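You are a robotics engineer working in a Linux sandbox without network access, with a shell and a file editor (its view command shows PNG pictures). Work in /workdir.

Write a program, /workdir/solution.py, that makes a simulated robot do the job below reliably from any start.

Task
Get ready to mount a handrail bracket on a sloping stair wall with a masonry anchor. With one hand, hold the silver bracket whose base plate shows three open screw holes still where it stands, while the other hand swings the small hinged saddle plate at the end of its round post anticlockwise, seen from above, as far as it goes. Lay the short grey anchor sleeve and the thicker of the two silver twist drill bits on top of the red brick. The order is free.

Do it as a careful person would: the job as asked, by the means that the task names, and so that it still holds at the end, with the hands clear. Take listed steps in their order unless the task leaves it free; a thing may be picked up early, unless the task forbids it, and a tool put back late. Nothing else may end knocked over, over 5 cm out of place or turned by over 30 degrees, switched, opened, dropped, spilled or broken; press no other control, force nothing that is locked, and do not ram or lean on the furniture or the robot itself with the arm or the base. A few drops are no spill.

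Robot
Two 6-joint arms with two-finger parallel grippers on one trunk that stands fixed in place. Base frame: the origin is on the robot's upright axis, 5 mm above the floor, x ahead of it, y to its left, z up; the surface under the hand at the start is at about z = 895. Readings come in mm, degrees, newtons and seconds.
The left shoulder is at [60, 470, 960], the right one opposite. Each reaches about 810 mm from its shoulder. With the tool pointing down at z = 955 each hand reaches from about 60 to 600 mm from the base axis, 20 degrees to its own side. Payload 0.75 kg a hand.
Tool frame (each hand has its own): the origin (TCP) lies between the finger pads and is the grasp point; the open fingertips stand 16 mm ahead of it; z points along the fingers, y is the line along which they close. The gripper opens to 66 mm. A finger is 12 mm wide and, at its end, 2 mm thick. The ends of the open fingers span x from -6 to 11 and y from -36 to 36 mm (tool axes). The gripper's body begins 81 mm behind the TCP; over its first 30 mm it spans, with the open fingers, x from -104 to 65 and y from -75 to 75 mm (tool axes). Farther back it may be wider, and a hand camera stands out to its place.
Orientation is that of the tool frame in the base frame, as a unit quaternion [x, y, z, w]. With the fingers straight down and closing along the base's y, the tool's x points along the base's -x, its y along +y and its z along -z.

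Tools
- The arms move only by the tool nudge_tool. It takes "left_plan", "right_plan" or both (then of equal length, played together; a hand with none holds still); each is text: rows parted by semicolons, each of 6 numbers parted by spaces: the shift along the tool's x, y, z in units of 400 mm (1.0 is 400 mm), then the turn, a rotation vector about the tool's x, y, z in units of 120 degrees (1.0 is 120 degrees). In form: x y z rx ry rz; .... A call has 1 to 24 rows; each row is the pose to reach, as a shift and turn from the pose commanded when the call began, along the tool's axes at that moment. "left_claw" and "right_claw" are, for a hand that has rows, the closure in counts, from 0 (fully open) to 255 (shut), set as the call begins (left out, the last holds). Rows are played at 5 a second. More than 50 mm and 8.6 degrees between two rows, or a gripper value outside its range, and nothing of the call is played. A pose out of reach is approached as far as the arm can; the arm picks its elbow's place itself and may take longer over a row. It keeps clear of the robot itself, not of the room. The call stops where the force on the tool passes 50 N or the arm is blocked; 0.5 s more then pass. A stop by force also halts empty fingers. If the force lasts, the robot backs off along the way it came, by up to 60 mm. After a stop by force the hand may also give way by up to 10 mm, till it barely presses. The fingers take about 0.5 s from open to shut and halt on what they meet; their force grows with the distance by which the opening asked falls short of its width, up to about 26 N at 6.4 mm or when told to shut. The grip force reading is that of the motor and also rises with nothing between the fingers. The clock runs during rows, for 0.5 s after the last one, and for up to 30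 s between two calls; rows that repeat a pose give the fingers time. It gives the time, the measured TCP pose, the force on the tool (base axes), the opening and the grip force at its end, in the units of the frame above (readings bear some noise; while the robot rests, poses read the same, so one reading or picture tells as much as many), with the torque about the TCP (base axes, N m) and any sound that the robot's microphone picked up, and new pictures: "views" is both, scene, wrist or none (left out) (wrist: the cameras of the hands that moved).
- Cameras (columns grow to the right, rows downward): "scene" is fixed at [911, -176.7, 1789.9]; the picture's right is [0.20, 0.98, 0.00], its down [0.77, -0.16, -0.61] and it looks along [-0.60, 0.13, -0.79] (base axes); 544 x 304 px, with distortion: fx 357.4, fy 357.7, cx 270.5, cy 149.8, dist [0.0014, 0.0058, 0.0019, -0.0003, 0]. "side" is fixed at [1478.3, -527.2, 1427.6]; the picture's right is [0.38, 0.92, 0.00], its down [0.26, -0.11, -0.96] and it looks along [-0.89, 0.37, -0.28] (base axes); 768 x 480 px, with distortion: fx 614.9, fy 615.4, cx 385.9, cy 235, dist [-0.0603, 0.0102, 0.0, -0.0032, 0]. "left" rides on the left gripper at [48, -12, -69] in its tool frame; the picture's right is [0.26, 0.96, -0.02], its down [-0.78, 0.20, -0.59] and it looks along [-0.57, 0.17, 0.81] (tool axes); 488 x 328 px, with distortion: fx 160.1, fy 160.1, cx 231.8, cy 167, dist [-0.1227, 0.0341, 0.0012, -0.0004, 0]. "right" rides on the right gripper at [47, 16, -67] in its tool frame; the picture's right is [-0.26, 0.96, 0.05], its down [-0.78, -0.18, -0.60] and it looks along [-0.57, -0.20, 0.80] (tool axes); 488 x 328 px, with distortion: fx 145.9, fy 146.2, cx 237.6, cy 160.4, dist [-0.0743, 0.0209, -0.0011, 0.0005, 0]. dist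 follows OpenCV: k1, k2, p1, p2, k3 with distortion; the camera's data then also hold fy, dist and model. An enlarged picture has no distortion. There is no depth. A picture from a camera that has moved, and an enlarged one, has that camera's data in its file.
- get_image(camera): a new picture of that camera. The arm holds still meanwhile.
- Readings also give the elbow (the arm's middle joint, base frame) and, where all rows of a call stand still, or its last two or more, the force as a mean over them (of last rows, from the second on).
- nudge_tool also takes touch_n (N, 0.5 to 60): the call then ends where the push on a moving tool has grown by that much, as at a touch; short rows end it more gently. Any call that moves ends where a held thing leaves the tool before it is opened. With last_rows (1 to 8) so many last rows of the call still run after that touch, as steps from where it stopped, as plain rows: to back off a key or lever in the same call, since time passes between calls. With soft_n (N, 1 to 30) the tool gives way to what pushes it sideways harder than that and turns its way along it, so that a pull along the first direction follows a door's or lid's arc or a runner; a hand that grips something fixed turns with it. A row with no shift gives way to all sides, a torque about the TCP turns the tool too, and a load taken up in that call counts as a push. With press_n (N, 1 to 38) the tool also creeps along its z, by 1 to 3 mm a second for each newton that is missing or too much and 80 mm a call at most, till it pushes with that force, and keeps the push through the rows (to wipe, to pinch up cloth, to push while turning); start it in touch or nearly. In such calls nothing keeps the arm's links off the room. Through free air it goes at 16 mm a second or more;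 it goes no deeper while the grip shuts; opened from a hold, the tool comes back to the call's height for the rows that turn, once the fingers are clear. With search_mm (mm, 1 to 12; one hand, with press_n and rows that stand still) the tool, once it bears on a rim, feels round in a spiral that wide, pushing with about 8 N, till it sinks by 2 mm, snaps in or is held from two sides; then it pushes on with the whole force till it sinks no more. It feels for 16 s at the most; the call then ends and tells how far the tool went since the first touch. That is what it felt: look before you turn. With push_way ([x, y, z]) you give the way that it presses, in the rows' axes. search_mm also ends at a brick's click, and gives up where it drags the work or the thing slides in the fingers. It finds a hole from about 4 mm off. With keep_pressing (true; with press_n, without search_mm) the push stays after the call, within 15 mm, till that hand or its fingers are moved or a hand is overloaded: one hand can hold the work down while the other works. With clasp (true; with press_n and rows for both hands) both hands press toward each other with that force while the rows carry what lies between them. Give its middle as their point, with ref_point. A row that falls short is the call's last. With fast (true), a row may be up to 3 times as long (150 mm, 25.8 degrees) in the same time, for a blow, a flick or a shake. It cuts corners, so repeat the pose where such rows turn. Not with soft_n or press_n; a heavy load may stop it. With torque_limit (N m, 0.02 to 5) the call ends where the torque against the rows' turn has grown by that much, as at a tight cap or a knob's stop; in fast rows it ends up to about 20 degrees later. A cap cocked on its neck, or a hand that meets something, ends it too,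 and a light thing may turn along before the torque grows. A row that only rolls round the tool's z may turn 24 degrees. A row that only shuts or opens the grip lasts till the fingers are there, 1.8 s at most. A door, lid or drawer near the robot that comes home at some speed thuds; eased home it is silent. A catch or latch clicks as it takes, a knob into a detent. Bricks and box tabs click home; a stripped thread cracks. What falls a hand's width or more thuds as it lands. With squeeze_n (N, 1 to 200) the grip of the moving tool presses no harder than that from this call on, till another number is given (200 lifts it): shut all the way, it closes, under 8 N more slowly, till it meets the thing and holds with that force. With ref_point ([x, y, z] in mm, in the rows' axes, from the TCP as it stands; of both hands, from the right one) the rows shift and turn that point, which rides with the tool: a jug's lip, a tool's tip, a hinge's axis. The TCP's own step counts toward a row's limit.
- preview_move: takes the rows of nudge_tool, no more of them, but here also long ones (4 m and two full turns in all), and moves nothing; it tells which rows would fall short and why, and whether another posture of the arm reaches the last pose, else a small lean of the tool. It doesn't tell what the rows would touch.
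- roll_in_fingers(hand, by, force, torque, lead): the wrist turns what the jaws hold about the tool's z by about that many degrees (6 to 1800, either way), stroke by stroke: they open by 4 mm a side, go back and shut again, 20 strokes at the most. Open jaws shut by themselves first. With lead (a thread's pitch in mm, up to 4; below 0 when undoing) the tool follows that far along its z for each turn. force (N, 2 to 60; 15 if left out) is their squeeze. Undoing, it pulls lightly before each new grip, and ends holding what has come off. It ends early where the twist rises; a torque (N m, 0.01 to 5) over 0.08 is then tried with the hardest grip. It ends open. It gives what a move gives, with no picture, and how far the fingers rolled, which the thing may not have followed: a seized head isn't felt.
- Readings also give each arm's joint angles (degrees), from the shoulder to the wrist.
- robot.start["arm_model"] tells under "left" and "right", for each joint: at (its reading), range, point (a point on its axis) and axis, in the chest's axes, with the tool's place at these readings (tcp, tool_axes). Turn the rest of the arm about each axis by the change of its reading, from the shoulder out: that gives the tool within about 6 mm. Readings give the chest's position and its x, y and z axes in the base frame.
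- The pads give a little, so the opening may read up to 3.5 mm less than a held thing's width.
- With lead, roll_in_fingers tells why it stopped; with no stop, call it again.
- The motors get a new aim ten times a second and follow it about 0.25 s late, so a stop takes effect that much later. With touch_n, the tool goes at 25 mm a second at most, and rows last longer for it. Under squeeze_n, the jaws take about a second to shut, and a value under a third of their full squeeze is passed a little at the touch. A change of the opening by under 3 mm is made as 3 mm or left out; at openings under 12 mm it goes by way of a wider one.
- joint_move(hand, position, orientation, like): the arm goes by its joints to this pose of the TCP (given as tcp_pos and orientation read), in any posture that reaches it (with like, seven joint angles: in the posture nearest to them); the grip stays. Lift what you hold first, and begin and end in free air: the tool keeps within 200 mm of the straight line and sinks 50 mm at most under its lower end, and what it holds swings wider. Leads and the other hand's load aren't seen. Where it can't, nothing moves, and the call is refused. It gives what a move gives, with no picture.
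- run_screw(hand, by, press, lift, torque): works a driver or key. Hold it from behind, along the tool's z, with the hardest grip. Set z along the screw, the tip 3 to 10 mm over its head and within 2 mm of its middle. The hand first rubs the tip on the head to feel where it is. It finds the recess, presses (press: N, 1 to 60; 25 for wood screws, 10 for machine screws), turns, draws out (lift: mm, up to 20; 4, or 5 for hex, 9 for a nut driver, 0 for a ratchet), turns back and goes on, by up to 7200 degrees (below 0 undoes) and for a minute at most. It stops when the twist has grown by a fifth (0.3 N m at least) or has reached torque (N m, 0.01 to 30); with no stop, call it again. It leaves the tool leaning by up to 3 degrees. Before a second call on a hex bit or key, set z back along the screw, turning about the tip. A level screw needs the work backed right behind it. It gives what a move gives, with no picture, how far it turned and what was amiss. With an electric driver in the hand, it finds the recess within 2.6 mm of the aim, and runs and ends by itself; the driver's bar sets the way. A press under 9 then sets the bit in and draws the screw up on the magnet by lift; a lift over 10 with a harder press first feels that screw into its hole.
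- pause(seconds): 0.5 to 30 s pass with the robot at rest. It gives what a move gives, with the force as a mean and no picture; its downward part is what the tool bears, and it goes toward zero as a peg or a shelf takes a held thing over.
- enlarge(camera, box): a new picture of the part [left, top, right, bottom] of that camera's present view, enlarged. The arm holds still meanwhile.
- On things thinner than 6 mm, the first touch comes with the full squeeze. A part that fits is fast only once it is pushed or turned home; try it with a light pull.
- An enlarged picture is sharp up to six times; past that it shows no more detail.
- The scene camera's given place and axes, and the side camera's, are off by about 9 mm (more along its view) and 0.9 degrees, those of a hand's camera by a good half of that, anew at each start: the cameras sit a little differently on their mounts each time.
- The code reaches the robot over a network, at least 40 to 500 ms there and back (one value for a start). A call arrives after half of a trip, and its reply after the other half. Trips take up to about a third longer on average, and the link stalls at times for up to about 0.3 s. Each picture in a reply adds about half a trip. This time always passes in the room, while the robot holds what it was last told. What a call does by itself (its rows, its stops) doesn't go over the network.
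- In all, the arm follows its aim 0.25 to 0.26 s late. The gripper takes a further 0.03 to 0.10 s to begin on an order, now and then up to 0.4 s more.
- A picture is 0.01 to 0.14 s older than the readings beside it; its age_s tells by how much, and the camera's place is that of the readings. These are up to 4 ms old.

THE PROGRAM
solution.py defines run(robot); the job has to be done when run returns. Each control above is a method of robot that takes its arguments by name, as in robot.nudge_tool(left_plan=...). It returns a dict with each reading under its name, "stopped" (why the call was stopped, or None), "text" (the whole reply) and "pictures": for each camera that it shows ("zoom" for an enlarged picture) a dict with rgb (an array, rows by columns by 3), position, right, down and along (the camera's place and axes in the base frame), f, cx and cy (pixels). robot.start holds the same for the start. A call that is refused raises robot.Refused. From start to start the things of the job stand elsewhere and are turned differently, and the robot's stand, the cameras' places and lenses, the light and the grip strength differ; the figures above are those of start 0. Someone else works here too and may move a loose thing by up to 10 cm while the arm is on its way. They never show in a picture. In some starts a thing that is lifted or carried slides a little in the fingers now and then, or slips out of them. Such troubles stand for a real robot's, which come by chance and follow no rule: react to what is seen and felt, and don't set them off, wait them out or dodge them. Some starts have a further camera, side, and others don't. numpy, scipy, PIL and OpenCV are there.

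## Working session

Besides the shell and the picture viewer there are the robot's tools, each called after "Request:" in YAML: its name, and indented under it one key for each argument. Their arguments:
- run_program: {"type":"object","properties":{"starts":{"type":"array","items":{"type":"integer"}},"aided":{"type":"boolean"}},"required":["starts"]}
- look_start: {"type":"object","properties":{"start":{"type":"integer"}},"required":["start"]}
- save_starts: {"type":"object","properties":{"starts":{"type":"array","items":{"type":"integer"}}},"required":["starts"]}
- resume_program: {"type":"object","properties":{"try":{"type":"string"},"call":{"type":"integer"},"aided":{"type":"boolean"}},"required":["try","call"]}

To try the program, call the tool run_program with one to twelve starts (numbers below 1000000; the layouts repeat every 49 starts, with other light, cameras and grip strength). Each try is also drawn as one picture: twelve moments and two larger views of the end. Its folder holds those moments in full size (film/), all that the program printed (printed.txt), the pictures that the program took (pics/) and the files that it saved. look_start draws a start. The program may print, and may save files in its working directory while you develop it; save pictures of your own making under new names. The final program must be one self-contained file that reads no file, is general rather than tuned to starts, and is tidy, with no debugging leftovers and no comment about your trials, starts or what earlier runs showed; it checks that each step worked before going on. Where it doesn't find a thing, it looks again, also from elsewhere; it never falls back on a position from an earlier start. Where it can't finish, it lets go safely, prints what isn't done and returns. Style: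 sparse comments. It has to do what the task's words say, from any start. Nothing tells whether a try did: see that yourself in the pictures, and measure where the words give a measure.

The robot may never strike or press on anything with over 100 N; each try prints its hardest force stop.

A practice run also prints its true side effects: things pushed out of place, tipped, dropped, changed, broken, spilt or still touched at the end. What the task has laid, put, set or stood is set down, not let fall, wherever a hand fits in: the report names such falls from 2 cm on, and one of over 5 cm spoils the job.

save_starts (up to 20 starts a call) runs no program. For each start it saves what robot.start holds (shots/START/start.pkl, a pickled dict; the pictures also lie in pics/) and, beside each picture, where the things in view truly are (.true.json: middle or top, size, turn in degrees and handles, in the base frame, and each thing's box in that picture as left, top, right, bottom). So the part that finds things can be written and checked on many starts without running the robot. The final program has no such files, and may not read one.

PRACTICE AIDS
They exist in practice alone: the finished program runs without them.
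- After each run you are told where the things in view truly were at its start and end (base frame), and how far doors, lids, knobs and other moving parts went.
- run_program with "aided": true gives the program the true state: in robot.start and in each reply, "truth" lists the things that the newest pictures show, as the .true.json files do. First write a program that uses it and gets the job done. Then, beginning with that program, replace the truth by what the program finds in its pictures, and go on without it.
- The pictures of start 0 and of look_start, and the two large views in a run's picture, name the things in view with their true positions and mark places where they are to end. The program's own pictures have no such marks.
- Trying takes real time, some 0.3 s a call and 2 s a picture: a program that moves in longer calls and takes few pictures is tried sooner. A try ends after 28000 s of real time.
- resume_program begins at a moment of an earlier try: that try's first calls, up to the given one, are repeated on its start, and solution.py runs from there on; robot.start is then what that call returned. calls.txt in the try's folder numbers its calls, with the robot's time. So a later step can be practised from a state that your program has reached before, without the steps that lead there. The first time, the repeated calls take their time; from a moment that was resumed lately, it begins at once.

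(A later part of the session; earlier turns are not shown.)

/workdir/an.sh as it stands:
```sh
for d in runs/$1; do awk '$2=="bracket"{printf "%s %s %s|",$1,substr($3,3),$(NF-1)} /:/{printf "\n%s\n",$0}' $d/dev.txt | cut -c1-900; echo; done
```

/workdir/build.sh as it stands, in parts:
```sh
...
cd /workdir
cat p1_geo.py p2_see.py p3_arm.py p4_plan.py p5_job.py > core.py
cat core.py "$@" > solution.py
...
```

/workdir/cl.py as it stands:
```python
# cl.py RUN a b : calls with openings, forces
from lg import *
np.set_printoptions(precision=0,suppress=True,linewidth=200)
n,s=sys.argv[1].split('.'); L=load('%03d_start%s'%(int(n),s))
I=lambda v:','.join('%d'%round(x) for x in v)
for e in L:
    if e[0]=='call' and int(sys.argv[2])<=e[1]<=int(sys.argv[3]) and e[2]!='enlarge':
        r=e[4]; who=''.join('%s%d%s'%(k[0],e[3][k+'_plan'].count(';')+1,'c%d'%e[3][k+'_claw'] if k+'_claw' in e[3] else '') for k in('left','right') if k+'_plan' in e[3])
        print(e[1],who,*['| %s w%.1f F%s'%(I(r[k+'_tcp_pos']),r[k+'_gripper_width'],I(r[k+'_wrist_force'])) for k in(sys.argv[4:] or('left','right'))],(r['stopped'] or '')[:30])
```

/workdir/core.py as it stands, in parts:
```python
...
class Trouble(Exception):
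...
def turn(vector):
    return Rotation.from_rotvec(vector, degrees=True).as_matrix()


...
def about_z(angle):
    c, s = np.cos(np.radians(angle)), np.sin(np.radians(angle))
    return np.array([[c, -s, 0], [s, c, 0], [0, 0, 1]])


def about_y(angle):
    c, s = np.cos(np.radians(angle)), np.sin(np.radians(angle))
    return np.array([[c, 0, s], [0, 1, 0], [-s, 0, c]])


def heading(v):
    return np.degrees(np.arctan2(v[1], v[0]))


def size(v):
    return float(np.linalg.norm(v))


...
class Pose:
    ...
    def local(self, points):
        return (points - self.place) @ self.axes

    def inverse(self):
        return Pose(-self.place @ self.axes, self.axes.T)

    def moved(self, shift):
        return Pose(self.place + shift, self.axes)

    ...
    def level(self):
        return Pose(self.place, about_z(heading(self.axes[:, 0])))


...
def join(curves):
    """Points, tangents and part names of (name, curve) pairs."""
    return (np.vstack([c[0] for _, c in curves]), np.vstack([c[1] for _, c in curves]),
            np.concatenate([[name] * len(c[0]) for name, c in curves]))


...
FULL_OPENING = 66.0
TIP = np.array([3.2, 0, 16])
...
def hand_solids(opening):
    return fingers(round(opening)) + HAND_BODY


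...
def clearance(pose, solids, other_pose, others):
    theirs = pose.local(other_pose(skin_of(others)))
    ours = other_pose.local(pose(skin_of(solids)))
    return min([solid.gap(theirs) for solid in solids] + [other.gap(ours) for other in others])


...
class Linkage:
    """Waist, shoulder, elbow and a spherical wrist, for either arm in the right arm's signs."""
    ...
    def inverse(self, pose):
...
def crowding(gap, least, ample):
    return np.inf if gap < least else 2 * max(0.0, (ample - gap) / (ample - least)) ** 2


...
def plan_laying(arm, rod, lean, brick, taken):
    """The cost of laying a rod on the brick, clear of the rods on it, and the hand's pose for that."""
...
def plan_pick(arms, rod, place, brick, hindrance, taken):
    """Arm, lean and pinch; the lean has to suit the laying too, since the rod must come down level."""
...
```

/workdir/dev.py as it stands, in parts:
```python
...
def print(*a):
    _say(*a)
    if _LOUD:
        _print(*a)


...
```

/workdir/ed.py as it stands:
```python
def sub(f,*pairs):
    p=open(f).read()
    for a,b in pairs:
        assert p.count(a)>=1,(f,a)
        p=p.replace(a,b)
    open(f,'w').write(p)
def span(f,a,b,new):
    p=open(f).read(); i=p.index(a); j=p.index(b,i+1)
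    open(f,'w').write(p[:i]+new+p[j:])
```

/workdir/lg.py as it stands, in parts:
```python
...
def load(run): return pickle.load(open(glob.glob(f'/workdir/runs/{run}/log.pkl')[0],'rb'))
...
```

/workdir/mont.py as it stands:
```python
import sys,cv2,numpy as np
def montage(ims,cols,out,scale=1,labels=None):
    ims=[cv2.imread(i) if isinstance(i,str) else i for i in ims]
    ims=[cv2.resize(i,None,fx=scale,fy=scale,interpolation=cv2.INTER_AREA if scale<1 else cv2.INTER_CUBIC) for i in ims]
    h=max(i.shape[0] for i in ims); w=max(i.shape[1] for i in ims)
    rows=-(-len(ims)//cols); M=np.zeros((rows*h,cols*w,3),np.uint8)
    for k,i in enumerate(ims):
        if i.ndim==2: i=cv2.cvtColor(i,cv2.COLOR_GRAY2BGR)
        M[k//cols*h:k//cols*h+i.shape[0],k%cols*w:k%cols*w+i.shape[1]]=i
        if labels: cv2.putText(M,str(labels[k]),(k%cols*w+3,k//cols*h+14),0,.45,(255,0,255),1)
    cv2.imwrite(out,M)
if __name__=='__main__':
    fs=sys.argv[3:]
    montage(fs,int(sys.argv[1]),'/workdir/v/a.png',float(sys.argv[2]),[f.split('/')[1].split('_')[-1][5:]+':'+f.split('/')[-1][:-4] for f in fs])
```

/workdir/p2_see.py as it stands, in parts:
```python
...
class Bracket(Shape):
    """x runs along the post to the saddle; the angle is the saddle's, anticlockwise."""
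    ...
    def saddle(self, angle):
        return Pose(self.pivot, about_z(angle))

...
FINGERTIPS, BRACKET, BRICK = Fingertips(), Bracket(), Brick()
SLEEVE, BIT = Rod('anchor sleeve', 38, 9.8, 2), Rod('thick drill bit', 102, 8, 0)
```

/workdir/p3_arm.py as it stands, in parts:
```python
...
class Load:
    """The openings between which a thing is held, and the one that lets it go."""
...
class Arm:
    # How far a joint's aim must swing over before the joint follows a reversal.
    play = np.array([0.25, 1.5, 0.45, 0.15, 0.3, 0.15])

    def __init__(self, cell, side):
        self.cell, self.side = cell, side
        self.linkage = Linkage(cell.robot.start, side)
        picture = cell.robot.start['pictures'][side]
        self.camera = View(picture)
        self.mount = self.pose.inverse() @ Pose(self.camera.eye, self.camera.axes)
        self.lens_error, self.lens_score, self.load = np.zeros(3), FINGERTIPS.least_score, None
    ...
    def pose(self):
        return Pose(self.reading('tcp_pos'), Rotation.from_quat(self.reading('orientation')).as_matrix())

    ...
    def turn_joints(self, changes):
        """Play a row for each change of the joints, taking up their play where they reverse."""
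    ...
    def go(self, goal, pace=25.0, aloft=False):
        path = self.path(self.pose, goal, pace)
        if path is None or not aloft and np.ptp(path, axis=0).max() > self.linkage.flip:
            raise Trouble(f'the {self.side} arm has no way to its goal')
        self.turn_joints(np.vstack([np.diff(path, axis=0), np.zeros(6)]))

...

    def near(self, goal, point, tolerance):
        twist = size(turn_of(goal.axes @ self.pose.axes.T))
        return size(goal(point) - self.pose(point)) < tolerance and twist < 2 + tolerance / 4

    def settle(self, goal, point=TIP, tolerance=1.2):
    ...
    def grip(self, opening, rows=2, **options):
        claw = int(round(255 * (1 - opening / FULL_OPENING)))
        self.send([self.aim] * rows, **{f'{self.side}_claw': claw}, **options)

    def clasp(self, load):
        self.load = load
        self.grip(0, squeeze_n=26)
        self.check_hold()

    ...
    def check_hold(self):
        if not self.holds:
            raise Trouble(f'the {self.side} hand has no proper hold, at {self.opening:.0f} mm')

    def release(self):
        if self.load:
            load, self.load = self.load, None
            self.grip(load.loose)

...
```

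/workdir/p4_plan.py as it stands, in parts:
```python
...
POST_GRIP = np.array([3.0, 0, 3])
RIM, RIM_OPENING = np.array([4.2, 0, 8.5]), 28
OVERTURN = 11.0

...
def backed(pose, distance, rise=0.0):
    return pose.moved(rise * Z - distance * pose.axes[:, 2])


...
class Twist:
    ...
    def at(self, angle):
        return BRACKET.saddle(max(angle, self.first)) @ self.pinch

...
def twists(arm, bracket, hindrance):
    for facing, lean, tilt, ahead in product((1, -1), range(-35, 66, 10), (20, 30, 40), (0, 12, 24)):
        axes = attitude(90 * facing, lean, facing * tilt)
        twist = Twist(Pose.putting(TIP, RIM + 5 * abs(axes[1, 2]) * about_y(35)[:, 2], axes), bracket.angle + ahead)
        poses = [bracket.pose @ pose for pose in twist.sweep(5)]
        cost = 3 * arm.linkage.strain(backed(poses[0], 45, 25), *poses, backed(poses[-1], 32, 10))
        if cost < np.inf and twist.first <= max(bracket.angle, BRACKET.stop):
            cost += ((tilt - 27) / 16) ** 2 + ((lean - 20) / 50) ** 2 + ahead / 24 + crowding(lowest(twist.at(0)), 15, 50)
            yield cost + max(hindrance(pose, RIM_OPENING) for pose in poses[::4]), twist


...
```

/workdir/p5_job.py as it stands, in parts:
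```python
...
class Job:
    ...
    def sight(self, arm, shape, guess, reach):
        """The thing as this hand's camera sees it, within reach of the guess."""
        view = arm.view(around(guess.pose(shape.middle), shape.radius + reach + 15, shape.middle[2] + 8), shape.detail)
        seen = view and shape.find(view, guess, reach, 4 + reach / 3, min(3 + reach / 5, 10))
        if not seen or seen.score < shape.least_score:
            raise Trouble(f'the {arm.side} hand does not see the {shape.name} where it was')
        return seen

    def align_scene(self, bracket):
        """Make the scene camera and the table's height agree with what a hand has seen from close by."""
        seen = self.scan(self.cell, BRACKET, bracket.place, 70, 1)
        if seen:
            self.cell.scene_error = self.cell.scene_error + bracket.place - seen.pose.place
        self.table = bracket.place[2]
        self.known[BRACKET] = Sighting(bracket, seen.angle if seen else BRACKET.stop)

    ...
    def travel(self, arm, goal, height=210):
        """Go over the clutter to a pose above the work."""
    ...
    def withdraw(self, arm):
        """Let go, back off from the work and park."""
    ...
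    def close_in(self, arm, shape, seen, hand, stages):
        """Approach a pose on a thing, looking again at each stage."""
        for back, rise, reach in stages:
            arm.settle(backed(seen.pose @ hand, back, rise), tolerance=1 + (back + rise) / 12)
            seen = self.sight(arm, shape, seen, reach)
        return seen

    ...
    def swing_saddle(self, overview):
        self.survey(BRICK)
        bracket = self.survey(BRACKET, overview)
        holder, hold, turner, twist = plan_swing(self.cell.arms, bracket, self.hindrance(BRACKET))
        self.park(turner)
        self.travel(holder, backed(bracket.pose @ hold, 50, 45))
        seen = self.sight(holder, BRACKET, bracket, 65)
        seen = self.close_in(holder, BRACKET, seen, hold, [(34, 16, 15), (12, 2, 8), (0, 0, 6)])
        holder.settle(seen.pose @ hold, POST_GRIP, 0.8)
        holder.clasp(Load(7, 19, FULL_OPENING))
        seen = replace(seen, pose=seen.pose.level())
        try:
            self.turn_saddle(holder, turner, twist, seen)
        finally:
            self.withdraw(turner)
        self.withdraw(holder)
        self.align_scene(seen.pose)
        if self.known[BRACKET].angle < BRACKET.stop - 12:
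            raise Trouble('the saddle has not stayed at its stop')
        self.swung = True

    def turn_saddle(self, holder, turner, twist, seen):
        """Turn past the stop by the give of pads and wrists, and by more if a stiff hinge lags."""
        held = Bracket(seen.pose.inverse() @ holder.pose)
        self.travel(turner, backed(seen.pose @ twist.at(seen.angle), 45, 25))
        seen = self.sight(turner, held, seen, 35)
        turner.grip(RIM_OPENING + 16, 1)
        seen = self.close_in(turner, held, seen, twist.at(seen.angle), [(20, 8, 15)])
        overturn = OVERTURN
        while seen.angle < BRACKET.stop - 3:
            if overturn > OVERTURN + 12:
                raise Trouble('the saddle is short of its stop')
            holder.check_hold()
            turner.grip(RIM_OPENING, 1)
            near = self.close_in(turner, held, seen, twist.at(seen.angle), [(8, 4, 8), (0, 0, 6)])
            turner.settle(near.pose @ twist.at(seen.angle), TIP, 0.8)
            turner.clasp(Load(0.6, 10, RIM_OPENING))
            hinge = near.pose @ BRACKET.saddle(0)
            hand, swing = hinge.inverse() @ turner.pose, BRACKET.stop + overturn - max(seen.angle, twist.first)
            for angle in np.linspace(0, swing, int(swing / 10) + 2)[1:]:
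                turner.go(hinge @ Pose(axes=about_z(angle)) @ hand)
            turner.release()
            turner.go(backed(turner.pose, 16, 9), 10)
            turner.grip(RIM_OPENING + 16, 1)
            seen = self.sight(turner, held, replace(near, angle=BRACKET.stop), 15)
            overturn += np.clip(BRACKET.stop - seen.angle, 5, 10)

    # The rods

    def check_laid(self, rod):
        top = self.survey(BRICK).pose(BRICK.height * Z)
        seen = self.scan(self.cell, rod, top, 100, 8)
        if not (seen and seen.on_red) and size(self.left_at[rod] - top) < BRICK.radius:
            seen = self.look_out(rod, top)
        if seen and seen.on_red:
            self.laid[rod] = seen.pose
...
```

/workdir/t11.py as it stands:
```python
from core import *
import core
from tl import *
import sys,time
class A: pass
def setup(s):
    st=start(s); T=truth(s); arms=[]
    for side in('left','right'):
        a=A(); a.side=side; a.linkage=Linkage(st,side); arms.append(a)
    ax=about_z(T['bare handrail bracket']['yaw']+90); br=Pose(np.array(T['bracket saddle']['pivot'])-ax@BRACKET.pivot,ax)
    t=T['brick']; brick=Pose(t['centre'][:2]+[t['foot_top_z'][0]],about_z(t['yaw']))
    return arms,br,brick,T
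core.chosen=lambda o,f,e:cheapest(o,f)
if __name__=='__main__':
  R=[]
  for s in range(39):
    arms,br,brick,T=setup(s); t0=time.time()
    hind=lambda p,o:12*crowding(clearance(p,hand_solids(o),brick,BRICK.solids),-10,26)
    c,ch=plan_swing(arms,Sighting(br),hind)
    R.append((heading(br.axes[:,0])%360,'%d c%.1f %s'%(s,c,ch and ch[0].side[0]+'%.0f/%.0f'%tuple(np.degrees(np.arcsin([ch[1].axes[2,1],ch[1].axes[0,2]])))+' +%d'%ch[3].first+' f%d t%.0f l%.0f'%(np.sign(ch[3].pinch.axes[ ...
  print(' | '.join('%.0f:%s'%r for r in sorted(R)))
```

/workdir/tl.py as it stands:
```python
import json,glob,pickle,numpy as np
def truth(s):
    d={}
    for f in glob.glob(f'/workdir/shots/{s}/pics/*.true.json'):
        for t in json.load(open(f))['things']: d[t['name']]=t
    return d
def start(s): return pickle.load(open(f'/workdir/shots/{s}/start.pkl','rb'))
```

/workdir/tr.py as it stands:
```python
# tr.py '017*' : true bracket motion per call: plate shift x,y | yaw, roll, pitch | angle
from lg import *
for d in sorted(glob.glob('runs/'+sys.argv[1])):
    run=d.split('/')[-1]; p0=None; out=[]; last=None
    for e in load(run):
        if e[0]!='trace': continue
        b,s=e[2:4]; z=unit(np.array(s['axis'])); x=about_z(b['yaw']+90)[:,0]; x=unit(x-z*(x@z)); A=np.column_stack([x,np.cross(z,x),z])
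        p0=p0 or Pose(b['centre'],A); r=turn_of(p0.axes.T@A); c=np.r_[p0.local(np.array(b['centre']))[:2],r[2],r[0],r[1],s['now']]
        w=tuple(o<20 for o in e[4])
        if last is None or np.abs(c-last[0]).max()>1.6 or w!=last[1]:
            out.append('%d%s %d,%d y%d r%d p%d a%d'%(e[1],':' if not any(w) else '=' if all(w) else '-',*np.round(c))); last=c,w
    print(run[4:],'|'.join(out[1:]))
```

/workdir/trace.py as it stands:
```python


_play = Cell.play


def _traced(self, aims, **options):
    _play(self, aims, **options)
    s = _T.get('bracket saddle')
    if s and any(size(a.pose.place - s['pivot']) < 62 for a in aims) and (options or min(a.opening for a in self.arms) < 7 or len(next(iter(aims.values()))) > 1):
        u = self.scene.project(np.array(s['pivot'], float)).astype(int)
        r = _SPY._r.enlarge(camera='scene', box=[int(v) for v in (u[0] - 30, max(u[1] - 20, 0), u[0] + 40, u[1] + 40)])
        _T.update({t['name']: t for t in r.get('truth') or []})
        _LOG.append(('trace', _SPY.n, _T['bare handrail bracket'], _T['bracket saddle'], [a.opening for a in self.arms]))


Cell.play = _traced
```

```bash
cd /workdir && cat > jw.py <<'E'
# jw.py 18.9 side a b: joints (relative) and lags for waist, shoulder, elbow
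from lg import *
from tl import start
np.set_printoptions(precision=1,suppress=True,linewidth=200,floatmode='fixed',sign=' ')
def series(run,k):
    L=load(run); st=L[0][1]; K=Linkage(st,k)
    P=lambda r:Pose(r[k+'_tcp_pos'],Rotation.from_quat(r[k+'_orientation']).as_matrix()); cmd=P(st)
    for e in L:
        if e[0]!='call' or e[2]=='enlarge': continue
        r=e[4]
        if k+'_plan' in e[3]:
            v=np.array(e[3][k+'_plan'].split(';')[-1].split(),float); cmd=cmd@Pose(v[:3]*400,turn(v[3:]*120))
            if r['stopped']: cmd=P(r)
            q=np.array(r[k+'_joint angles'])[K.used]*K.signs; a=K.inverse(cmd)
            if a is not None: yield e[1],q,a-q,P(r)(TIP)
if __name__=='__main__':
    n,s=sys.argv[1].split('.'); q0=None
    for c,q,lag,tip in series('%03d_start%s'%(int(n),s),sys.argv[2]):
        if int(sys.argv[3])<=c<=int(sys.argv[4]):
            if q0 is None: q0,t0=q,tip
            print(c,(q-q0)[:3],lag[:5],tip-t0)
E
python3 jw.py 18.9 right 48 54; python3 jw.py 18.16 right 39 46;python3 jw.py 18.30 right 32 39
```

```text
48 [ 0.0  0.0  0.0] [-0.1 -0.5 -0.3  0.9 -0.3] [ 0.0  0.0  0.0]
49 [-0.1  0.2 -0.4] [ 0.0 -0.7  0.1  0.1 -0.6] [-1.4  0.4 -1.4]
50 [-2.1 -4.7  9.5] [-0.2 -2.6 -0.2  0.8 -0.1] [ 1.6 -1.7 -7.8]
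51 [-4.5 -7.4 13.3] [-0.0 -3.6  1.0  0.8 -1.5] [ 1.6 -2.8 -7.9]
52 [ -7.0 -10.1  17.9] [ 0.1 -3.9  0.3  1.2 -1.1] [ 1.1 -3.4 -6.6]
53 [ -9.7 -10.8  18.4] [ 0.1 -3.9 -0.2  1.0 -0.7] [ 0.5 -3.2 -4.9]
54 [-12.3 -10.6  16.3] [-0.1 -1.8 -0.8  1.2 -1.0] [-0.5 -4.6  3.0]
39 [ 0.0  0.0  0.0] [-0.1  0.7 -0.6 -0.8 -0.0] [ 0.0  0.0  0.0]
40 [-0.2  0.1  0.0] [ 0.1  0.6 -0.6 -0.8 -0.3] [ 0.2 -0.4 -0.6]
41 [-3.7  3.1 -3.3] [ 0.2  0.7 -1.0 -0.5  0.1] [ 1.4 -3.6 -3.0]
42 [-6.5  7.3 -8.6] [ 0.6  0.3 -0.8  0.2 -0.3] [ 3.1 -4.5 -3.6]
43 [ -8.0  10.7 -13.2] [ 0.8  0.5 -1.3  0.5  0.6] [ 4.1 -4.8 -3.3]
44 [ -9.1  15.6 -20.1] [ 1.1  0.1 -0.9  0.9  0.1] [ 4.7 -4.2 -2.2]
45 [ -9.3  19.5 -26.0] [ 1.2  0.2 -1.1  1.1  0.5] [ 4.6 -4.2 -1.7]
46 [ -9.0  24.4 -33.7] [ 1.4  0.1 -0.7  0.8 -0.2] [ 3.8 -2.3  2.4]
32 [ 0.0  0.0  0.0] [ 0.0 -0.3 -0.6  0.4 -0.3] [ 0.0  0.0  0.0]
33 [ 0.1  0.1  0.0] [-0.1 -0.4 -0.6  0.5 -0.2] [-0.4  0.2 -2.0]
34 [-2.1 -1.2  2.2] [-0.3 -2.3  0.2  0.9 -1.2] [ 0.4 -0.7 -4.2]
35 [-4.7 -2.2  3.7] [-0.2 -2.4  0.0  0.8 -1.0] [ 1.9 -1.1 -5.4]
36 [-7.0 -2.2  3.6] [-0.1 -2.6 -0.9  1.1 -0.8] [ 3.2 -2.5 -6.0]
37 [-9.4 -1.2  1.1] [ 0.1 -1.1 -1.2  1.6 -1.0] [ 4.2 -4.4 -6.0]
38 [-11.6   1.0  -2.6] [ 0.4 -1.4 -1.5  2.3 -0.9] [ 6.5 -3.7 -6.8]
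39 [-13.7   3.9  -8.1] [ 0.9 -1.5 -1.8  2.8 -0.8] [ 9.2 -3.6 -6.1]
```

```bash
cd /workdir; python3 - <<'E'
from jw import *
B=[[] for _ in range(6)]
for d in sorted(glob.glob('runs/01[4-8]*')):
    for k in('left','right'):
        S=list(series(d[5:],k))
        for j in range(6):
            last=None
            for a,b in zip(S,S[1:]):
                m=b[1][j]-a[1][j]
                if abs(m)>0.7:
                    if last and last[0]*m<0 and size(b[3]-last[2])<45 and np.abs(b[1]-last[3]).max()<15: B[j].append((b[2][j]-last[1])*np.sign(m))
                    last=(m,b[2][j],b[3],b[1])
for j in range(6): print(j,len(B[j]),np.round(np.percentile(B[j],[10,25,50,75,90]),2).tolist())
E
```

```text
0 55 [-0.13, 0.13, 0.2, 0.32, 0.41]
1 75 [1.47, 1.92, 2.26, 2.41, 2.62]
2 73 [0.16, 0.43, 0.71, 1.01, 1.32]
3 70 [-0.44, 0.07, 0.27, 0.46, 0.62]
4 76 [-0.17, 0.13, 0.34, 0.64, 0.84]
5 68 [-0.4, -0.14, 0.2, 0.46, 0.85]
```

```bash
cd /workdir && python3 - <<'E'
from ed import *
sub('p3_arm.py',("[0.25, 1.5, 0.45, 0.15, 0.3, 0.15]","[0.22, 1.85, 0.55, 0.2, 0.3, 0.15]"),
('''    def near(self, goal, point, tolerance):''','''    def bear_down(self):
        """Make the joints' friction resist any lifting."""
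        self.turn_joints([np.array([0, 0.25, 0.1, 0, 0, 0])])

    def near(self, goal, point, tolerance):'''))
sub('p4_plan.py',("np.array([4.2, 0, 8.5])","np.array([6.1, 0, 8.6])"),("OVERTURN = 11.0","OVERTURN = 8.0"),("(20, 30, 40), (0, 12, 24)","(22, 28, 34, 40), (0, 12, 24)"),("((tilt - 27) / 16) ** 2","((tilt - 28) / 8) ** 2"),("about_y(35)[:, 2]","about_y(30)[:, 2]"))
span('p5_job.py',"        holder.clasp(Load(7","    # The rods",'''        holder.clasp(Load(7, 19, FULL_OPENING))
        holder.bear_down()
        home, seen = holder.pose, replace(seen, pose=seen.pose.level())
        try:
            self.turn_saddle(holder, turner, twist, seen)
        finally:
            self.withdraw(turner)
            holder.settle(home, POST_GRIP, 2.5)
        self.withdraw(holder)
        self.align_scene(seen.pose)
        if self.known[BRACKET].angle < BRACKET.stop - 12:
            raise Trouble('the saddle has not stayed at its stop')
        self.swung = True

    def turn_saddle(self, holder, turner, twist, seen):
        """Turn past the stop by the give of pads and wrists, and again by more if a stiff hinge lags."""
        held = Bracket(seen.pose.inverse() @ holder.pose)
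        self.travel(turner, backed(seen.pose @ twist.at(seen.angle), 45, 25))
        seen = self.sight(turner, held, seen, 35)
        turner.grip(RIM_OPENING + 16, 1)
        seen = self.close_in(turner, held, seen, twist.at(seen.angle), [(24, 12, 15)])
        overturns = [OVERTURN + more for more in (0, 6, 10, 14)]
        while seen.angle < BRACKET.stop - 2.5:
            if not overturns:
                raise Trouble('the saddle is short of its stop')
            holder.check_hold()
            turner.grip(RIM_OPENING, 1)
            hand, swing = twist.at(seen.angle), BRACKET.stop + overturns.pop(0) - max(seen.angle, twist.first)
            seen = self.close_in(turner, held, seen, hand, [(13, 6, 10), (5, 2, 6)])
            turner.settle(seen.pose @ hand, TIP, 0.8)
            with suppress(Trouble):
                self.stroke(holder, turner, seen.pose @ BRACKET.saddle(0), swing)
            turner.release()
            turner.go(backed(turner.pose, 16, 9), 10)
            turner.grip(RIM_OPENING + 16, 1)
            seen = self.sight(turner, held, replace(seen, angle=BRACKET.stop), 15)

    @staticmethod
    def stroke(holder, turner, hinge, swing):
        """Pinch the rim and turn it about the hinge, giving way where the holder is pushed aside."""
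        home = holder.pose(POST_GRIP)
        turner.clasp(Load(0.6, 10, RIM_OPENING))
        hand = hinge.inverse() @ turner.pose
        poses = [hinge @ Pose(axes=about_z(angle)) @ hand for angle in np.linspace(0, swing, int(swing / 10) + 2)]
        for before, after in zip(poses, poses[1:]):
            turner.go(after.moved(0.75 * (turner.pose(TIP) - before(TIP)) + 0.7 * (home - holder.pose(POST_GRIP))))

''')
sub('tr.py',("p0.local(np.array(b['centre']))[:2]","p0.local(np.array(b['centre']))"),("%d%s %d,%d y%d","%d%s%d,%d,%d y%d"),(">1.6 or",">2.4 or"))
E
./build.sh dev.py only_saddle.py trace.py; python3 t11.py | tr '|' '\n' | grep -v 'l0/48 +0 f-1 t28' | tr '\n' '|'
```

```text
202:23 c2.2 l-18/48 +0 f-1 t34 l5 2s | 206:16 c2.7 l-54/24 +0 f-1 t28 l25 1s | 209:19 c1.9 l-24/36 +0 f1 t34 l5 1s | 210:9 c2.9 l-30/36 +24 f1 t34 l5 | 222:32 c1.9 l-36/36 +0 f1 t34 l15 | 227:18 c1.8 l-12/48 +12 f1 t28 l45 1s | 228:21 c1.1 l0/48 +12 f1 t28 l35 | 230:30 c1.6 l0/48 +0 f-1 t34 l-5 | 231:5 c1.1 l0/48 +0 f1 t28 l35 | 236:27 c1.8 l-6/48 +0 f-1 t28 l-15 | 238:7 c1.1 l0/48 +12 f1 t28 l35 | 243:20 c1.1 l0/48 +12 f1 t28 l35 | 243:37 c1.6 l0/48 +24 f1 t28 l35 | 260:6 c1.9 l-6/48 +0 f-1 t28 l-15 | 282:28 c1.5 l6/48 +0 f-1 t28 l-25 | 285:4 c1.5 l6/48 +0 f-1 t28 l-25 | 295:29 c2.1 l12/36 +12 f-1 t28 l-35 | 301:3 c2.1 l6/36 +24 f1 t28 l45 | 306:1 c2.3 l36/36 +12 f1 t34 l45 | 311:36 c9.2 r-66/0 +24 f-1 t28 l55 | 318:34 c6.2 r-60/12 +24 f-1 t22 l45 | 322:33 c5.1 r-54/24 +24 f-1 t28 l45 | 324:38 cinf None | 326:35 c4.3 r-54/24 +24 f-1 t28 l45 | 333:11 c4.9 r-60/12 +24 f-1 t28 l35 | 333:24 c4.6 r-54/24 +24 f-1 t28 l45|
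```

Request:
run_program:
  starts: [16,36,9,24]
  aided: true

```text
start 16: the program ran to its end; ended at 99 s after 75 calls; force stops 0; side effects: none; picture: runs/019_start16/film.png
truly, at the start (base frame, mm): bare handrail bracket middle [402.0, -89.0, 933.0], turned 116.0 degrees; bracket saddle middle [342.0, -118.0, 962.0], turned to -0.0 degrees (shut -40.0, open 40.0); lead anchor middle [485.0, 55.0, 901.0], turned -113.0 degrees; brick middle [630.0, 114.0, 929.0], turned 112.0 degrees; thick masonry bit middle [515.0, 30.0, 900.0], turned -29.0 degrees; pointed pan-head screw middle [478.0, 100.0, 901.0], turned 28.0 degrees; machine screw middle [563.0, -149.0, 900.0], turned 67.0 degrees; machine screw middle [569.0, -125.0, 900.0], turned 86.0 degrees; concrete screw middle [567.0, -252.0, 901.0], turned -68.0 degrees; concrete screw middle [569.0, -261.0, 901.0], turned -64.0 degrees; concrete screw middle [568.0, -270.0, 901.0], turned -60.0 degrees
truly, at the end (base frame, mm): bare handrail bracket middle [400.0, -86.0, 933.0], turned 121.0 degrees; bracket saddle middle [346.0, -122.0, 962.0], turned to 40.0 degrees (shut -40.0, open 40.0); lead anchor middle [485.0, 55.0, 901.0], turned -113.0 degrees; brick middle [630.0, 114.0, 929.0], turned 112.0 degrees; thick masonry bit middle [515.0, 30.0, 900.0], turned -29.0 degrees; drill speed slider middle [514.0, -584.0, 1139.0], slid to 0.0 (shut 0.0, open 12.0); blow-out pump middle [365.0, 500.0, 917.0], turned -175.0 degrees; hammer drill middle [519.0, -589.0, 1037.0], turned 43.0 degrees; drill direction switch middle [530.0, -600.0, 1077.0], slid to -0.0 (shut -5.0, open 5.0); drill trigger middle [542.0, -614.0, 1059.0], slid to -0.0 (shut 0.0, open 8.0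); drill mode collar middle [558.0, -631.0, 1106.0], turned to 45.0 degrees (shut 0.0, open 90.0)
truly, parts that move: bracket saddle turns from -40 (shut) to 40 (open) degrees: -0 at the start, -0 to 40 on the way, 40 at the end; drill speed slider slides from 0 (shut) to 12 (open) mm: 0 at the start, 0 to 0 on the way, 0 at the end; drill direction switch slides from -5 (shut) to 5 (open) mm: -0 at the start, -0 to -0 on the way, -0 at the end; drill trigger slides from 0 (shut) to 8 (open) mm: -0 at the start, -0 to -0 on the way, -0 at the end; drill mode collar turns from 0 (shut) to 90 (open) degrees: 45 at the start, 45 to 45 on the way, 45 at the end

start 36: the program ran to its end; ended at 115 s after 96 calls; force stops 0; side effects: none; picture: runs/019_start36/film.png
truly, at the start (base frame, mm): bare handrail bracket middle [382.0, 203.0, 932.0], turned -139.0 degrees; bracket saddle middle [425.0, 153.0, 961.0], turned to -0.0 degrees (shut -40.0, open 40.0); lead anchor middle [497.0, 291.0, 899.0], turned -118.0 degrees; brick middle [657.0, 283.0, 927.0], turned 92.0 degrees; thick masonry bit middle [525.0, 264.0, 899.0], turned -34.0 degrees; drill speed slider middle [472.0, -352.0, 1138.0], slid to 0.0 (shut 0.0, open 12.0); hammer drill middle [479.0, -350.0, 1035.0], turned 108.0 degrees; drill direction switch middle [494.0, -345.0, 1075.0], slid to -0.0 (shut -5.0, open 5.0); drill trigger middle [511.0, -340.0, 1057.0], slid to -0.0 (shut 0.0, open 8.0); drill mode collar middle [534.0, -332.0, 1105.0], turned to 45.0 degrees (shut 0.0, open 90.0); safety goggles middle [422.0, -553.0, 929.0], turned 103.0 degrees; drill chuck middle [565.0, -321.0, 1105.0], turned to 0.0 degrees (shut 0.0, open 150.0); pointed pan-head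 screw middle [494.0, 337.0, 899.0], turned 23.0 degrees; battery pack middle [501.0, -343.0, 920.0], turned 108.0 degrees; pack release button middle [556.0, -324.0, 914.0], turned to -0.0 degrees (shut 0.0, open 12.0); machine screw middle [566.0, 105.0, 899.0], turned 81.0 degrees
truly, at the end (base frame, mm): bare handrail bracket middle [380.0, 204.0, 932.0], turned -138.0 degrees; bracket saddle middle [426.0, 158.0, 961.0], turned to 40.0 degrees (shut -40.0, open 40.0); lead anchor middle [497.0, 291.0, 899.0], turned -118.0 degrees; brick middle [657.0, 283.0, 927.0], turned 92.0 degrees; thick masonry bit middle [525.0, 264.0, 899.0], turned -34.0 degrees; drill speed slider middle [472.0, -352.0, 1138.0], slid to 0.0 (shut 0.0, open 12.0); hammer drill middle [479.0, -350.0, 1035.0], turned 108.0 degrees; drill direction switch middle [494.0, -345.0, 1075.0], slid to -0.0 (shut -5.0, open 5.0); drill trigger middle [511.0, -340.0, 1057.0], slid to -0.0 (shut 0.0, open 8.0); drill mode collar middle [534.0, -332.0, 1105.0], turned to 45.0 degrees (shut 0.0, open 90.0); drill chuck middle [565.0, -321.0, 1105.0], turned to 0.0 degrees (shut 0.0, open 150.0); battery pack middle [501.0, -343.0, 920.0], turned 108.0 degrees; pointed pan-head screw middle [494.0, 337.0, 899.0], turned 23.0 degrees; safety goggles middle [422.0, -553.0, 929.0], turned 103.0 degrees; pack release button middle [556.0, -324.0, 914.0], turned to -0.0 degrees (shut 0.0, open 12.0)
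truly, parts that move: bracket saddle turns from -40 (shut) to 40 (open) degrees: -0 at the start, -0 to 40 on the way, 40 at the end; drill speed slider slides from 0 (shut) to 12 (open) mm: 0 at the start, 0 to 0 on the way, 0 at the end; drill direction switch slides from -5 (shut) to 5 (open) mm: -0 at the start, -0 to -0 on the way, -0 at the end; drill trigger slides from 0 (shut) to 8 (open) mm: -0 at the start, -0 to -0 on the way, -0 at the end; drill mode collar turns from 0 (shut) to 90 (open) degrees: 45 at the start, 45 to 45 on the way, 45 at the end; drill chuck turns from 0 (shut) to 150 (open) degrees: 0 at the start, 0 to 0 on the way, 0 at the end; pack release button turns from 0 (shut) to 12 (open) degrees: -0 at the start, -0 to -0 on the way, -0 at the end

start 9: the program ran to its end; ended at 94 s after 81 calls; force stops 0; side effects: none; picture: runs/019_start9/film.png
truly, at the start (base frame, mm): bare handrail bracket middle [458.0, 111.0, 941.0], turned 120.0 degrees; bracket saddle middle [401.0, 77.0, 970.0], turned to -0.0 degrees (shut -40.0, open 40.0); lead anchor middle [570.0, 209.0, 909.0], turned -122.0 degrees; brick middle [703.0, 161.0, 937.0], turned -94.0 degrees; thick masonry bit middle [596.0, 180.0, 908.0], turned -38.0 degrees; drill speed slider middle [482.0, -434.0, 1147.0], slid to 0.0 (shut 0.0, open 12.0); hammer drill middle [489.0, -432.0, 1045.0], turned 106.0 degrees; drill direction switch middle [504.0, -428.0, 1084.0], slid to -0.0 (shut -5.0, open 5.0); drill trigger middle [522.0, -423.0, 1066.0], slid to -0.0 (shut 0.0, open 8.0); drill mode collar middle [545.0, -417.0, 1114.0], turned to 45.0 degrees (shut 0.0, open 90.0); drill chuck middle [576.0, -408.0, 1114.0], turned to 0.0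 degrees (shut 0.0, open 150.0); battery pack middle [511.0, -426.0, 929.0], turned 106.0 degrees; safety goggles middle [437.0, -629.0, 938.0], turned 100.0 degrees; pack release button middle [567.0, -410.0, 924.0], turned to -0.0 degrees (shut 0.0, open 12.0); pointed pan-head screw middle [570.0, 255.0, 908.0], turned 19.0 degrees
truly, at the end (base frame, mm): bare handrail bracket middle [459.0, 114.0, 941.0], turned 125.0 degrees; bracket saddle middle [407.0, 73.0, 970.0], turned to 39.9 degrees (shut -40.0, open 40.0); lead anchor middle [570.0, 209.0, 909.0], turned -122.0 degrees; brick middle [703.0, 161.0, 937.0], turned -94.0 degrees; thick masonry bit middle [596.0, 180.0, 908.0], turned -38.0 degrees; drill speed slider middle [482.0, -434.0, 1147.0], slid to 0.0 (shut 0.0, open 12.0); hammer drill middle [489.0, -432.0, 1045.0], turned 106.0 degrees; drill direction switch middle [504.0, -428.0, 1084.0], slid to -0.0 (shut -5.0, open 5.0); drill trigger middle [522.0, -423.0, 1066.0], slid to -0.0 (shut 0.0, open 8.0); drill mode collar middle [545.0, -417.0, 1114.0], turned to 45.0 degrees (shut 0.0, open 90.0); drill chuck middle [576.0, -408.0, 1114.0], turned to 0.0 degrees (shut 0.0, open 150.0); battery pack middle [511.0, -426.0, 929.0], turned 106.0 degrees; pack release button middle [567.0, -410.0, 924.0], turned to -0.0 degrees (shut 0.0, open 12.0)
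truly, parts that move: bracket saddle turns from -40 (shut) to 40 (open) degrees: -0 at the start, -0 to 39.9 on the way, 39.9 at the end; drill speed slider slides from 0 (shut) to 12 (open) mm: 0 at the start, 0 to 0 on the way, 0 at the end; drill direction switch slides from -5 (shut) to 5 (open) mm: -0 at the start, -0 to -0 on the way, -0 at the end; drill trigger slides from 0 (shut) to 8 (open) mm: -0 at the start, -0 to -0 on the way, -0 at the end; drill mode collar turns from 0 (shut) to 90 (open) degrees: 45 at the start, 45 to 45 on the way, 45 at the end; drill chuck turns from 0 (shut) to 150 (open) degrees: 0 at the start, 0 to 0 on the way, 0 at the end; pack release button turns from 0 (shut) to 12 (open) degrees: -0 at the start, -0 to -0 on the way, -0 at the end

start 24: the program ran to its end; ended at 127 s after 80 calls; force stops 0; side effects: none; picture: runs/019_start24/film.png
truly, at the start (base frame, mm): bare handrail bracket middle [367.0, 56.0, 930.0], turned -117.0 degrees; bracket saddle middle [426.0, 26.0, 959.0], turned to -0.0 degrees (shut -40.0, open 40.0); lead anchor middle [480.0, 177.0, 898.0], turned -113.0 degrees; brick middle [615.0, 165.0, 926.0], turned -84.0 degrees; thick masonry bit middle [510.0, 152.0, 897.0], turned -29.0 degrees; pointed pan-head screw middle [472.0, 222.0, 897.0], turned 29.0 degrees; machine screw middle [560.0, -26.0, 897.0], turned 68.0 degrees; machine screw middle [566.0, -2.0, 897.0], turned 86.0 degrees; concrete screw middle [566.0, -129.0, 898.0], turned -67.0 degrees; concrete screw middle [568.0, -138.0, 898.0], turned -63.0 degrees; concrete screw middle [567.0, -147.0, 898.0], turned -59.0 degrees; thin masonry bit middle [577.0, -249.0, 896.0], turned -59.0 degrees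; drill chuck middle [561.0, -380.0, 1103.0], turned to 0.0 degrees (shut 0.0, open 150.0); drill mode collar middle [546.0, -410.0, 1103.0], turned to 45.0 degrees (shut 0.0, open 90.0); bracket cover plate middle [676.0, -115.0, 897.0], turned 10.0 degrees
truly, at the end (base frame, mm): bare handrail bracket middle [363.0, 56.0, 930.0], turned -111.0 degrees; bracket saddle middle [425.0, 35.0, 959.0], turned to 40.0 degrees (shut -40.0, open 40.0); lead anchor middle [480.0, 177.0, 898.0], turned -113.0 degrees; brick middle [615.0, 165.0, 926.0], turned -84.0 degrees; thick masonry bit middle [510.0, 152.0, 897.0], turned -29.0 degrees; drill speed slider middle [516.0, -467.0, 1136.0], slid to 0.0 (shut 0.0, open 12.0); drill mode collar middle [546.0, -410.0, 1103.0], turned to 45.0 degrees (shut 0.0, open 90.0); hammer drill middle [520.0, -461.0, 1034.0], turned 153.0 degrees; drill chuck middle [561.0, -380.0, 1103.0], turned to 0.0 degrees (shut 0.0, open 150.0); drill trigger middle [535.0, -431.0, 1056.0], slid to -0.0 (shut 0.0, open 8.0); pointed pan-head screw middle [472.0, 222.0, 897.0], turned 29.0 degrees; battery pack middle [530.0, -441.0, 918.0], turned 153.0 degrees; pack release button middle [557.0, -389.0, 913.0], turned to -0.0 degrees (shut 0.0, open 12.0)
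truly, parts that move: bracket saddle turns from -40 (shut) to 40 (open) degrees: -0 at the start, -0 to 40 on the way, 40 at the end; drill chuck turns from 0 (shut) to 150 (open) degrees: 0 at the start, 0 to 0 on the way, 0 at the end; drill mode collar turns from 0 (shut) to 90 (open) degrees: 45 at the start, 45 to 45 on the way, 45 at the end; drill speed slider slides from 0 (shut) to 12 (open) mm: 0 at the start, 0 to 0 on the way, 0 at the end; drill trigger slides from 0 (shut) to 8 (open) mm: -0 at the start, -0 to -0 on the way, -0 at the end; pack release button turns from 0 (shut) to 12 (open) degrees: -0 at the start, -0 to -0 on the way, -0 at the end
```

```bash
cd /workdir && python3 tr.py '019*'; sh an.sh '019*' | sed 's/^\([^|]*|\)\{5\}//'
```

```text
start16 26-0,-1,2 y0 r-3 p-1 a0|41=0,-1,1 y0 r-1 p0 a0|42=0,-4,1 y5 r-1 p0 a3|43=1,-4,1 y5 r-1 p0 a13|44=0,-4,1 y5 r0 p-1 a22|45=0,-4,1 y5 r0 p-1 a31|46=0,-4,1 y5 r0 p0 a40|47-0,-4,0 y5 r0 p0 a40|55:0,-4,0 y5 r0 p0 a40
start24 28-0,1,1 y2 r0 p-1 a0|50=0,0,1 y2 r1 p1 a22|51=-2,-1,1 y3 r0 p3 a30|52=-3,0,1 y3 r0 p3 a37|53=-2,-2,1 y6 r0 p3 a40|54--2,-2,1 y6 r0 p3 a40|62:-4,-2,0 y6 r0 p0 a40
start36 21-0,0,1 y0 r-1 p0 a0|37=-2,-1,0 y1 r0 p0 a0|38=-2,-1,0 y1 r0 p0 a6|39=-2,-1,0 y1 r0 p0 a12|40=-2,-1,0 y1 r0 p0 a17|41--2,-1,0 y1 r0 p0 a17|52=-2,-1,0 y1 r0 p0 a17|53=-2,-1,0 y1 r0 p0 a27|54=-2,-1,0 y1 r0 p0 a36|55=-2,-1,0 y1 r0 p0 a40|56--2,-1,0 y1 r0 p0 a40|65:-2,-1,0 y1 r0 p0 a40
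start9 22-0,0,0 y1 r0 p0 a0|44=1,1,0 y1 r0 p1 a0|45=-1,0,1 y2 r-1 p2 a7|46=-1,0,1 y2 r-1 p2 a16|47=-2,-1,1 y3 r0 p2 a24|48=1,-2,1 y6 r0 p1 a31|49=0,-2,1 y6 r0 p0 a40|50-0,-2,0 y6 r0 p1 a40|59:-2,-2,0 y5 r0 p0 a40
30 .49 a1/0|33 .56 a1/0|36 .60 a2/0|39 .66 a1/0|50 .59 a40/40|59 .66 a40/40|

33 .64 a1/0|37 .61 a3/0|41 .64 a8/0|44 .67 a1/0|57 .58 a42/40|66 .65 a39/40|

25 .59 a1/0|28 .62 a0/0|31 .64 a-0/0|33 .68 a-0/0|44 .62 a18/17|47 .63 a20/17|49 .62 a19/17|59 .65 a40/40|70 .66 a40/40|

26 .70 a-0/0|29 .72 a-1/0|32 .73 a0/0|38 .72 a-0/0|53 .56 a41/40|63 .67 a38/40|
```

```bash
cd /workdir; grep -v bracket runs/016_start16/dev.txt | awk '{$NF="";print}' | sed 's/ a0\/0//' | tr '\n' '|'; python3 cl.py 16.16 90 112 left
```

```text
5 brick s0.92 d[16 11 -2] y1 |79 brick s0.93 d[-5 -3 5] y1 |85 ill bit s1.00 d[-3 -6 6] y2 |91 ill bit s0.50 d[-7 22 6] y5 |95 ill bit s0.86 d[-5 25 6] y7 |98 ill bit s0.86 d[-3 27 6] y7 |thick drill bit: the left hand has no proper hold, at 0 |117 brick s0.93 d[-5 -3 5] y1 |123 ill bit s1.00 d[-3 -6 6] y2 |129 ill bit s0.69 d[-13 8 6] y4 |134 ill bit s0.66 d[-10 12 6] y5 |138 ill bit s0.70 d[-7 12 6] y5 |160 ill bit s0.92 d[ 1 15 -5] y5 |thick drill bit: the left hand has no proper hold, at 0 |180 brick s0.93 d[-5 -3 5] y1 |190 ill bit s0.50 d[-37 4 6] y3 |200 ill bit s0.86 d[-40 7 6] y2 |206 ill bit s0.98 d[-7 12 6] y4 |209 ill bit s1.00 d[-1 10 6] y6 |211 ill bit s0.98 d[ 3 14 6] y7 |229 brick s0.68 d[ -1 7 -13] y3 |250 brick s0.93 d[-5 -3 5] y1 |256 ill bit s0.95 d[-6 -2 5] y1 |257 brick s0.93 d[-5 -3 5] y1 |263 sleeve s1.00 d[-3 -6 5] y-1 |266 sleeve s0.76 d[-17 13 5] y-1 |269 sleeve s0.62 d[-16 18 5] y-0 |272 sleeve s0.67 d[-14 21 5] y2 |296 sleeve s0.80 d[-3 19 -6] y1 |315 brick s0.97 d[-3 -7 -9] y3 |339 brick s0.93 d[-4 -3 5] y1 |345 ill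 bit s0.95 d[-6 -2 5] y1 |346 brick s0.93 d[-4 -4 5] y1 |350 sleeve s1.00 d[-6 -2 4] y2 |92 l1c93 | 483,45,1008 w42.0 F-9,9,-3 
93 l5 | 484,68,965 w42.0 F16,-16,1 
96 l4 | 493,64,949 w42.0 F-13,15,-2 
97 l1 | 495,64,945 w42.0 F-16,13,-4 
99 l1c189 | 496,64,945 w19.1 F-11,11,-3 
100 l3 | 503,59,931 w16.1 F-14,13,-1 
101 l1 | 505,59,931 w16.1 F-17,15,-3 
102 l1 | 506,60,930 w16.1 F-2,1,3 
103 l1 | 507,59,929 w16.1 F3,-2,7 
104 l1 | 505,58,927 w16.1 F3,-3,6 
105 l1 | 504,58,924 w16.1 F2,-3,6 
106 l1 | 504,59,921 w16.1 F-1,-2,4 
107 l1 | 504,60,918 w16.1 F-1,1,4 
108 l1 | 506,59,917 w15.9 F4,-5,8 
109 l1 | 506,59,918 w15.8 F3,-3,8 
110 l1 | 507,59,917 w15.4 F5,-5,8 
111 l2c255 | 506,61,911 w0.0 F-4,4,2 
112 l2c189 | 507,60,914 w15.9 F0,0,5 
```

```bash
cd /workdir && cat > t24.py <<'E'
# pick and laying plans for the shots
from t11 import *
out=[]
for s in range(39):
    arms,br,brick,T=setup(s); taken=[]; o='%d x%d'%(s,brick.place[0])
    hind=lambda p,o:12*sum(crowding(clearance(p,hand_solids(o),a,b.solids),-10,26) for a,b in((brick,BRICK),(br,BRACKET)))
    for rod,n in((BIT,'thick masonry bit'),(SLEEVE,'lead anchor')):
        t=T[n]; place=Pose(np.array(t['centre'])-4.3*Z,about_z(t['yaw']+90))
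        c,ch=plan_pick(arms,rod,place,brick,hind,taken)
        if not ch: o+=' none'; continue
        _,h=plan_laying(ch[0],rod,ch[1],brick,taken); p=h(TIP); taken.append((Pose(p*[1,1,0]+65*Z,about_z(heading(h.axes[:,1])+90)),rod.solids))
        o+=' %s c%.0f l%d t%.0f/%.0f (%.0f,%.0f)'%(ch[0].side[0],c,ch[1],*np.degrees(np.arcsin([ch[2].axes[2,1],h.axes[2,1]])),*p[:2])
    out.append(o)
print('\n'.join(out[int(a)] for a in sys.argv[1:]) or '\n'.join(out))
E
python3 t24.py | sed 's/-0\b/0/g' | paste - - ; cat > on.py <<'E'
# on.py '020*' : last true places of the rods in the brick's frame, brick shift
from lg import *
for d in sorted(glob.glob('runs/'+sys.argv[1])):
    L=load(d[5:]); T={t['name']:t for t in L[0][1].get('truth') or []}; b0=None
    for e in L:
        if e[0]=='call': T.update({t['name']:t for t in e[4].get('truth') or []}); b0=b0 or T.get('brick')
    b=Pose(T['brick']['centre'],about_z(T['brick']['yaw']))
    print(d[5:],*[b.local(np.array(T[n]['centre'])).round().astype(int) for n in('thick masonry bit','lead anchor')],'brick',b.place-b0['centre'])
E
python3 on.py '016*'
```

```text
0 x610 l c1 l16 t0/-15 (0,0) l c4 l-24 t0/15 (-40,22)	1 x612 l c3 l0 t-10/-30 (20,11) l c7 l-8 t0/-30 (60,33)
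2 x615 l c1 l24 t0/0 (20,0) l c2 l-24 t0/15 (-40,11)	3 x631 l c3 l-8 t-10/30 (20,0) l c5 l-16 t0/15 (60,22)
4 x622 l c3 l0 t-10/-30 (20,0) l c4 l-8 t0/15 (60,11)	5 x583 l c1 l-24 t-10/0 (0,0) l c2 l-16 t0/0 (-60,0)
6 x628 r c4 l-32 t0/-30 (-20,11) r c11 l24 t-20/30 (0,33)	7 x669 l c4 l16 t10/-30 (20,11) l c8 l-32 t0/-30 (-80,11)
8 x595 l c1 l16 t10/-15 (0,0) l c4 l-24 t0/15 (-40,22)	9 x703 l c8 l-16 t-20/45 (-20,-11) l c11 l-32 t0/-45 (60,-22)
10 x595 l c3 l0 t-10/-30 (20,0) l c4 l-8 t0/-30 (60,11)	11 x674 l c2 l-8 t-10/-30 (20,0) l c4 l0 t0/-30 (60,11)
12 x613 l c2 l0 t-10/-30 (0,0) l c4 l0 t0/-30 (40,22)	13 x640 l c3 l0 t-10/-30 (20,11) l c7 l-16 t0/15 (60,33)
14 x645 l c2 l-24 t-10/15 (0,0) l c3 l-24 t0/15 (-40,22)	15 x619 l c2 l-24 t-10/15 (20,0) l c3 l-24 t0/15 (-20,22)
16 x630 l c7 l-8 t30/30 (40,0) l c6 l24 t0/-15 (60,22)	17 x635 l c3 l-24 t-10/15 (0,-11) l c4 l-32 t0/15 (-60,0)
18 x636 l c9 l0 t-30/-45 (20,11) l c7 l-24 t-10/-30 (80,11)	19 x620 l c3 l0 t-10/-30 (20,11) l c7 l-16 t0/-45 (-60,0)
20 x587 l c0 l0 t0/-15 (0,0) l c2 l0 t0/-15 (40,11)	21 x610 l c3 l0 t-10/30 (-20,-11) l c6 l-16 t0/-45 (60,0)
22 x590 l c3 l0 t0/-30 (0,0) l c3 l0 t-10/15 (40,22)	23 x591 l c1 l-16 t0/0 (-20,0) l c2 l-16 t0/15 (20,-11)
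24 x615 l c3 l0 t-10/30 (0,0) l c3 l-16 t0/-15 (-60,-11)	25 x597 l c3 l0 t-10/-30 (0,0) l c4 l-16 t0/15 (-40,-22)
26 x604 l c2 l-8 t-10/15 (-20,-11) l c5 l-24 t0/-15 (80,-11)	27 x624 l c8 l0 t-30/-45 (20,0) l c6 l-16 t-10/30 (60,22)
28 x622 l c2 l-24 t-10/15 (20,0) l c3 l-24 t0/15 (-20,22)	29 x635 l c2 l8 t10/30 (20,0) l c4 l0 t0/-30 (60,11)
30 x640 l c2 l16 t10/-30 (0,0) l c4 l-8 t0/30 (-40,22)	31 x645 l c3 l-8 t-10/30 (20,11) l c7 l-16 t0/15 (60,33)
32 x603 r c6 l-16 t0/-30 (0,0) r c8 l-8 t-20/-30 (-40,22)	33 x653 l c2 l-8 t-10/-30 (0,0) l c4 l-8 t0/-30 (40,22)
34 x610 l c2 l0 t-10/-15 (-20,-11) l c5 l-8 t-10/30 (20,22)	35 x608 l c1 l0 t0/15 (20,11) l c3 l0 t0/-30 (-40,-11)
36 x657 l c2 l-8 t0/30 (0,0) l c5 l-16 t0/15 (20,33)	37 x594 l c1 l-8 t-10/15 (0,0) l c4 l0 t0/15 (0,-33)
38 x606 r c0 l-16 t0/0 (0,0) r c2 l-16 t0/0 (-40,11)	
016_start16 [13  8 36] [37 29 37] brick [-1.  0.  0.]
016_start29 [25  0 37] [ 2 14 37] brick [0. 0. 0.]
016_start36 [21  8 37] [-39  25  37] brick [ 2. -1.  0.]
016_start7 [ 2  8 36] [13 36 37] brick [0. 0. 0.]
```

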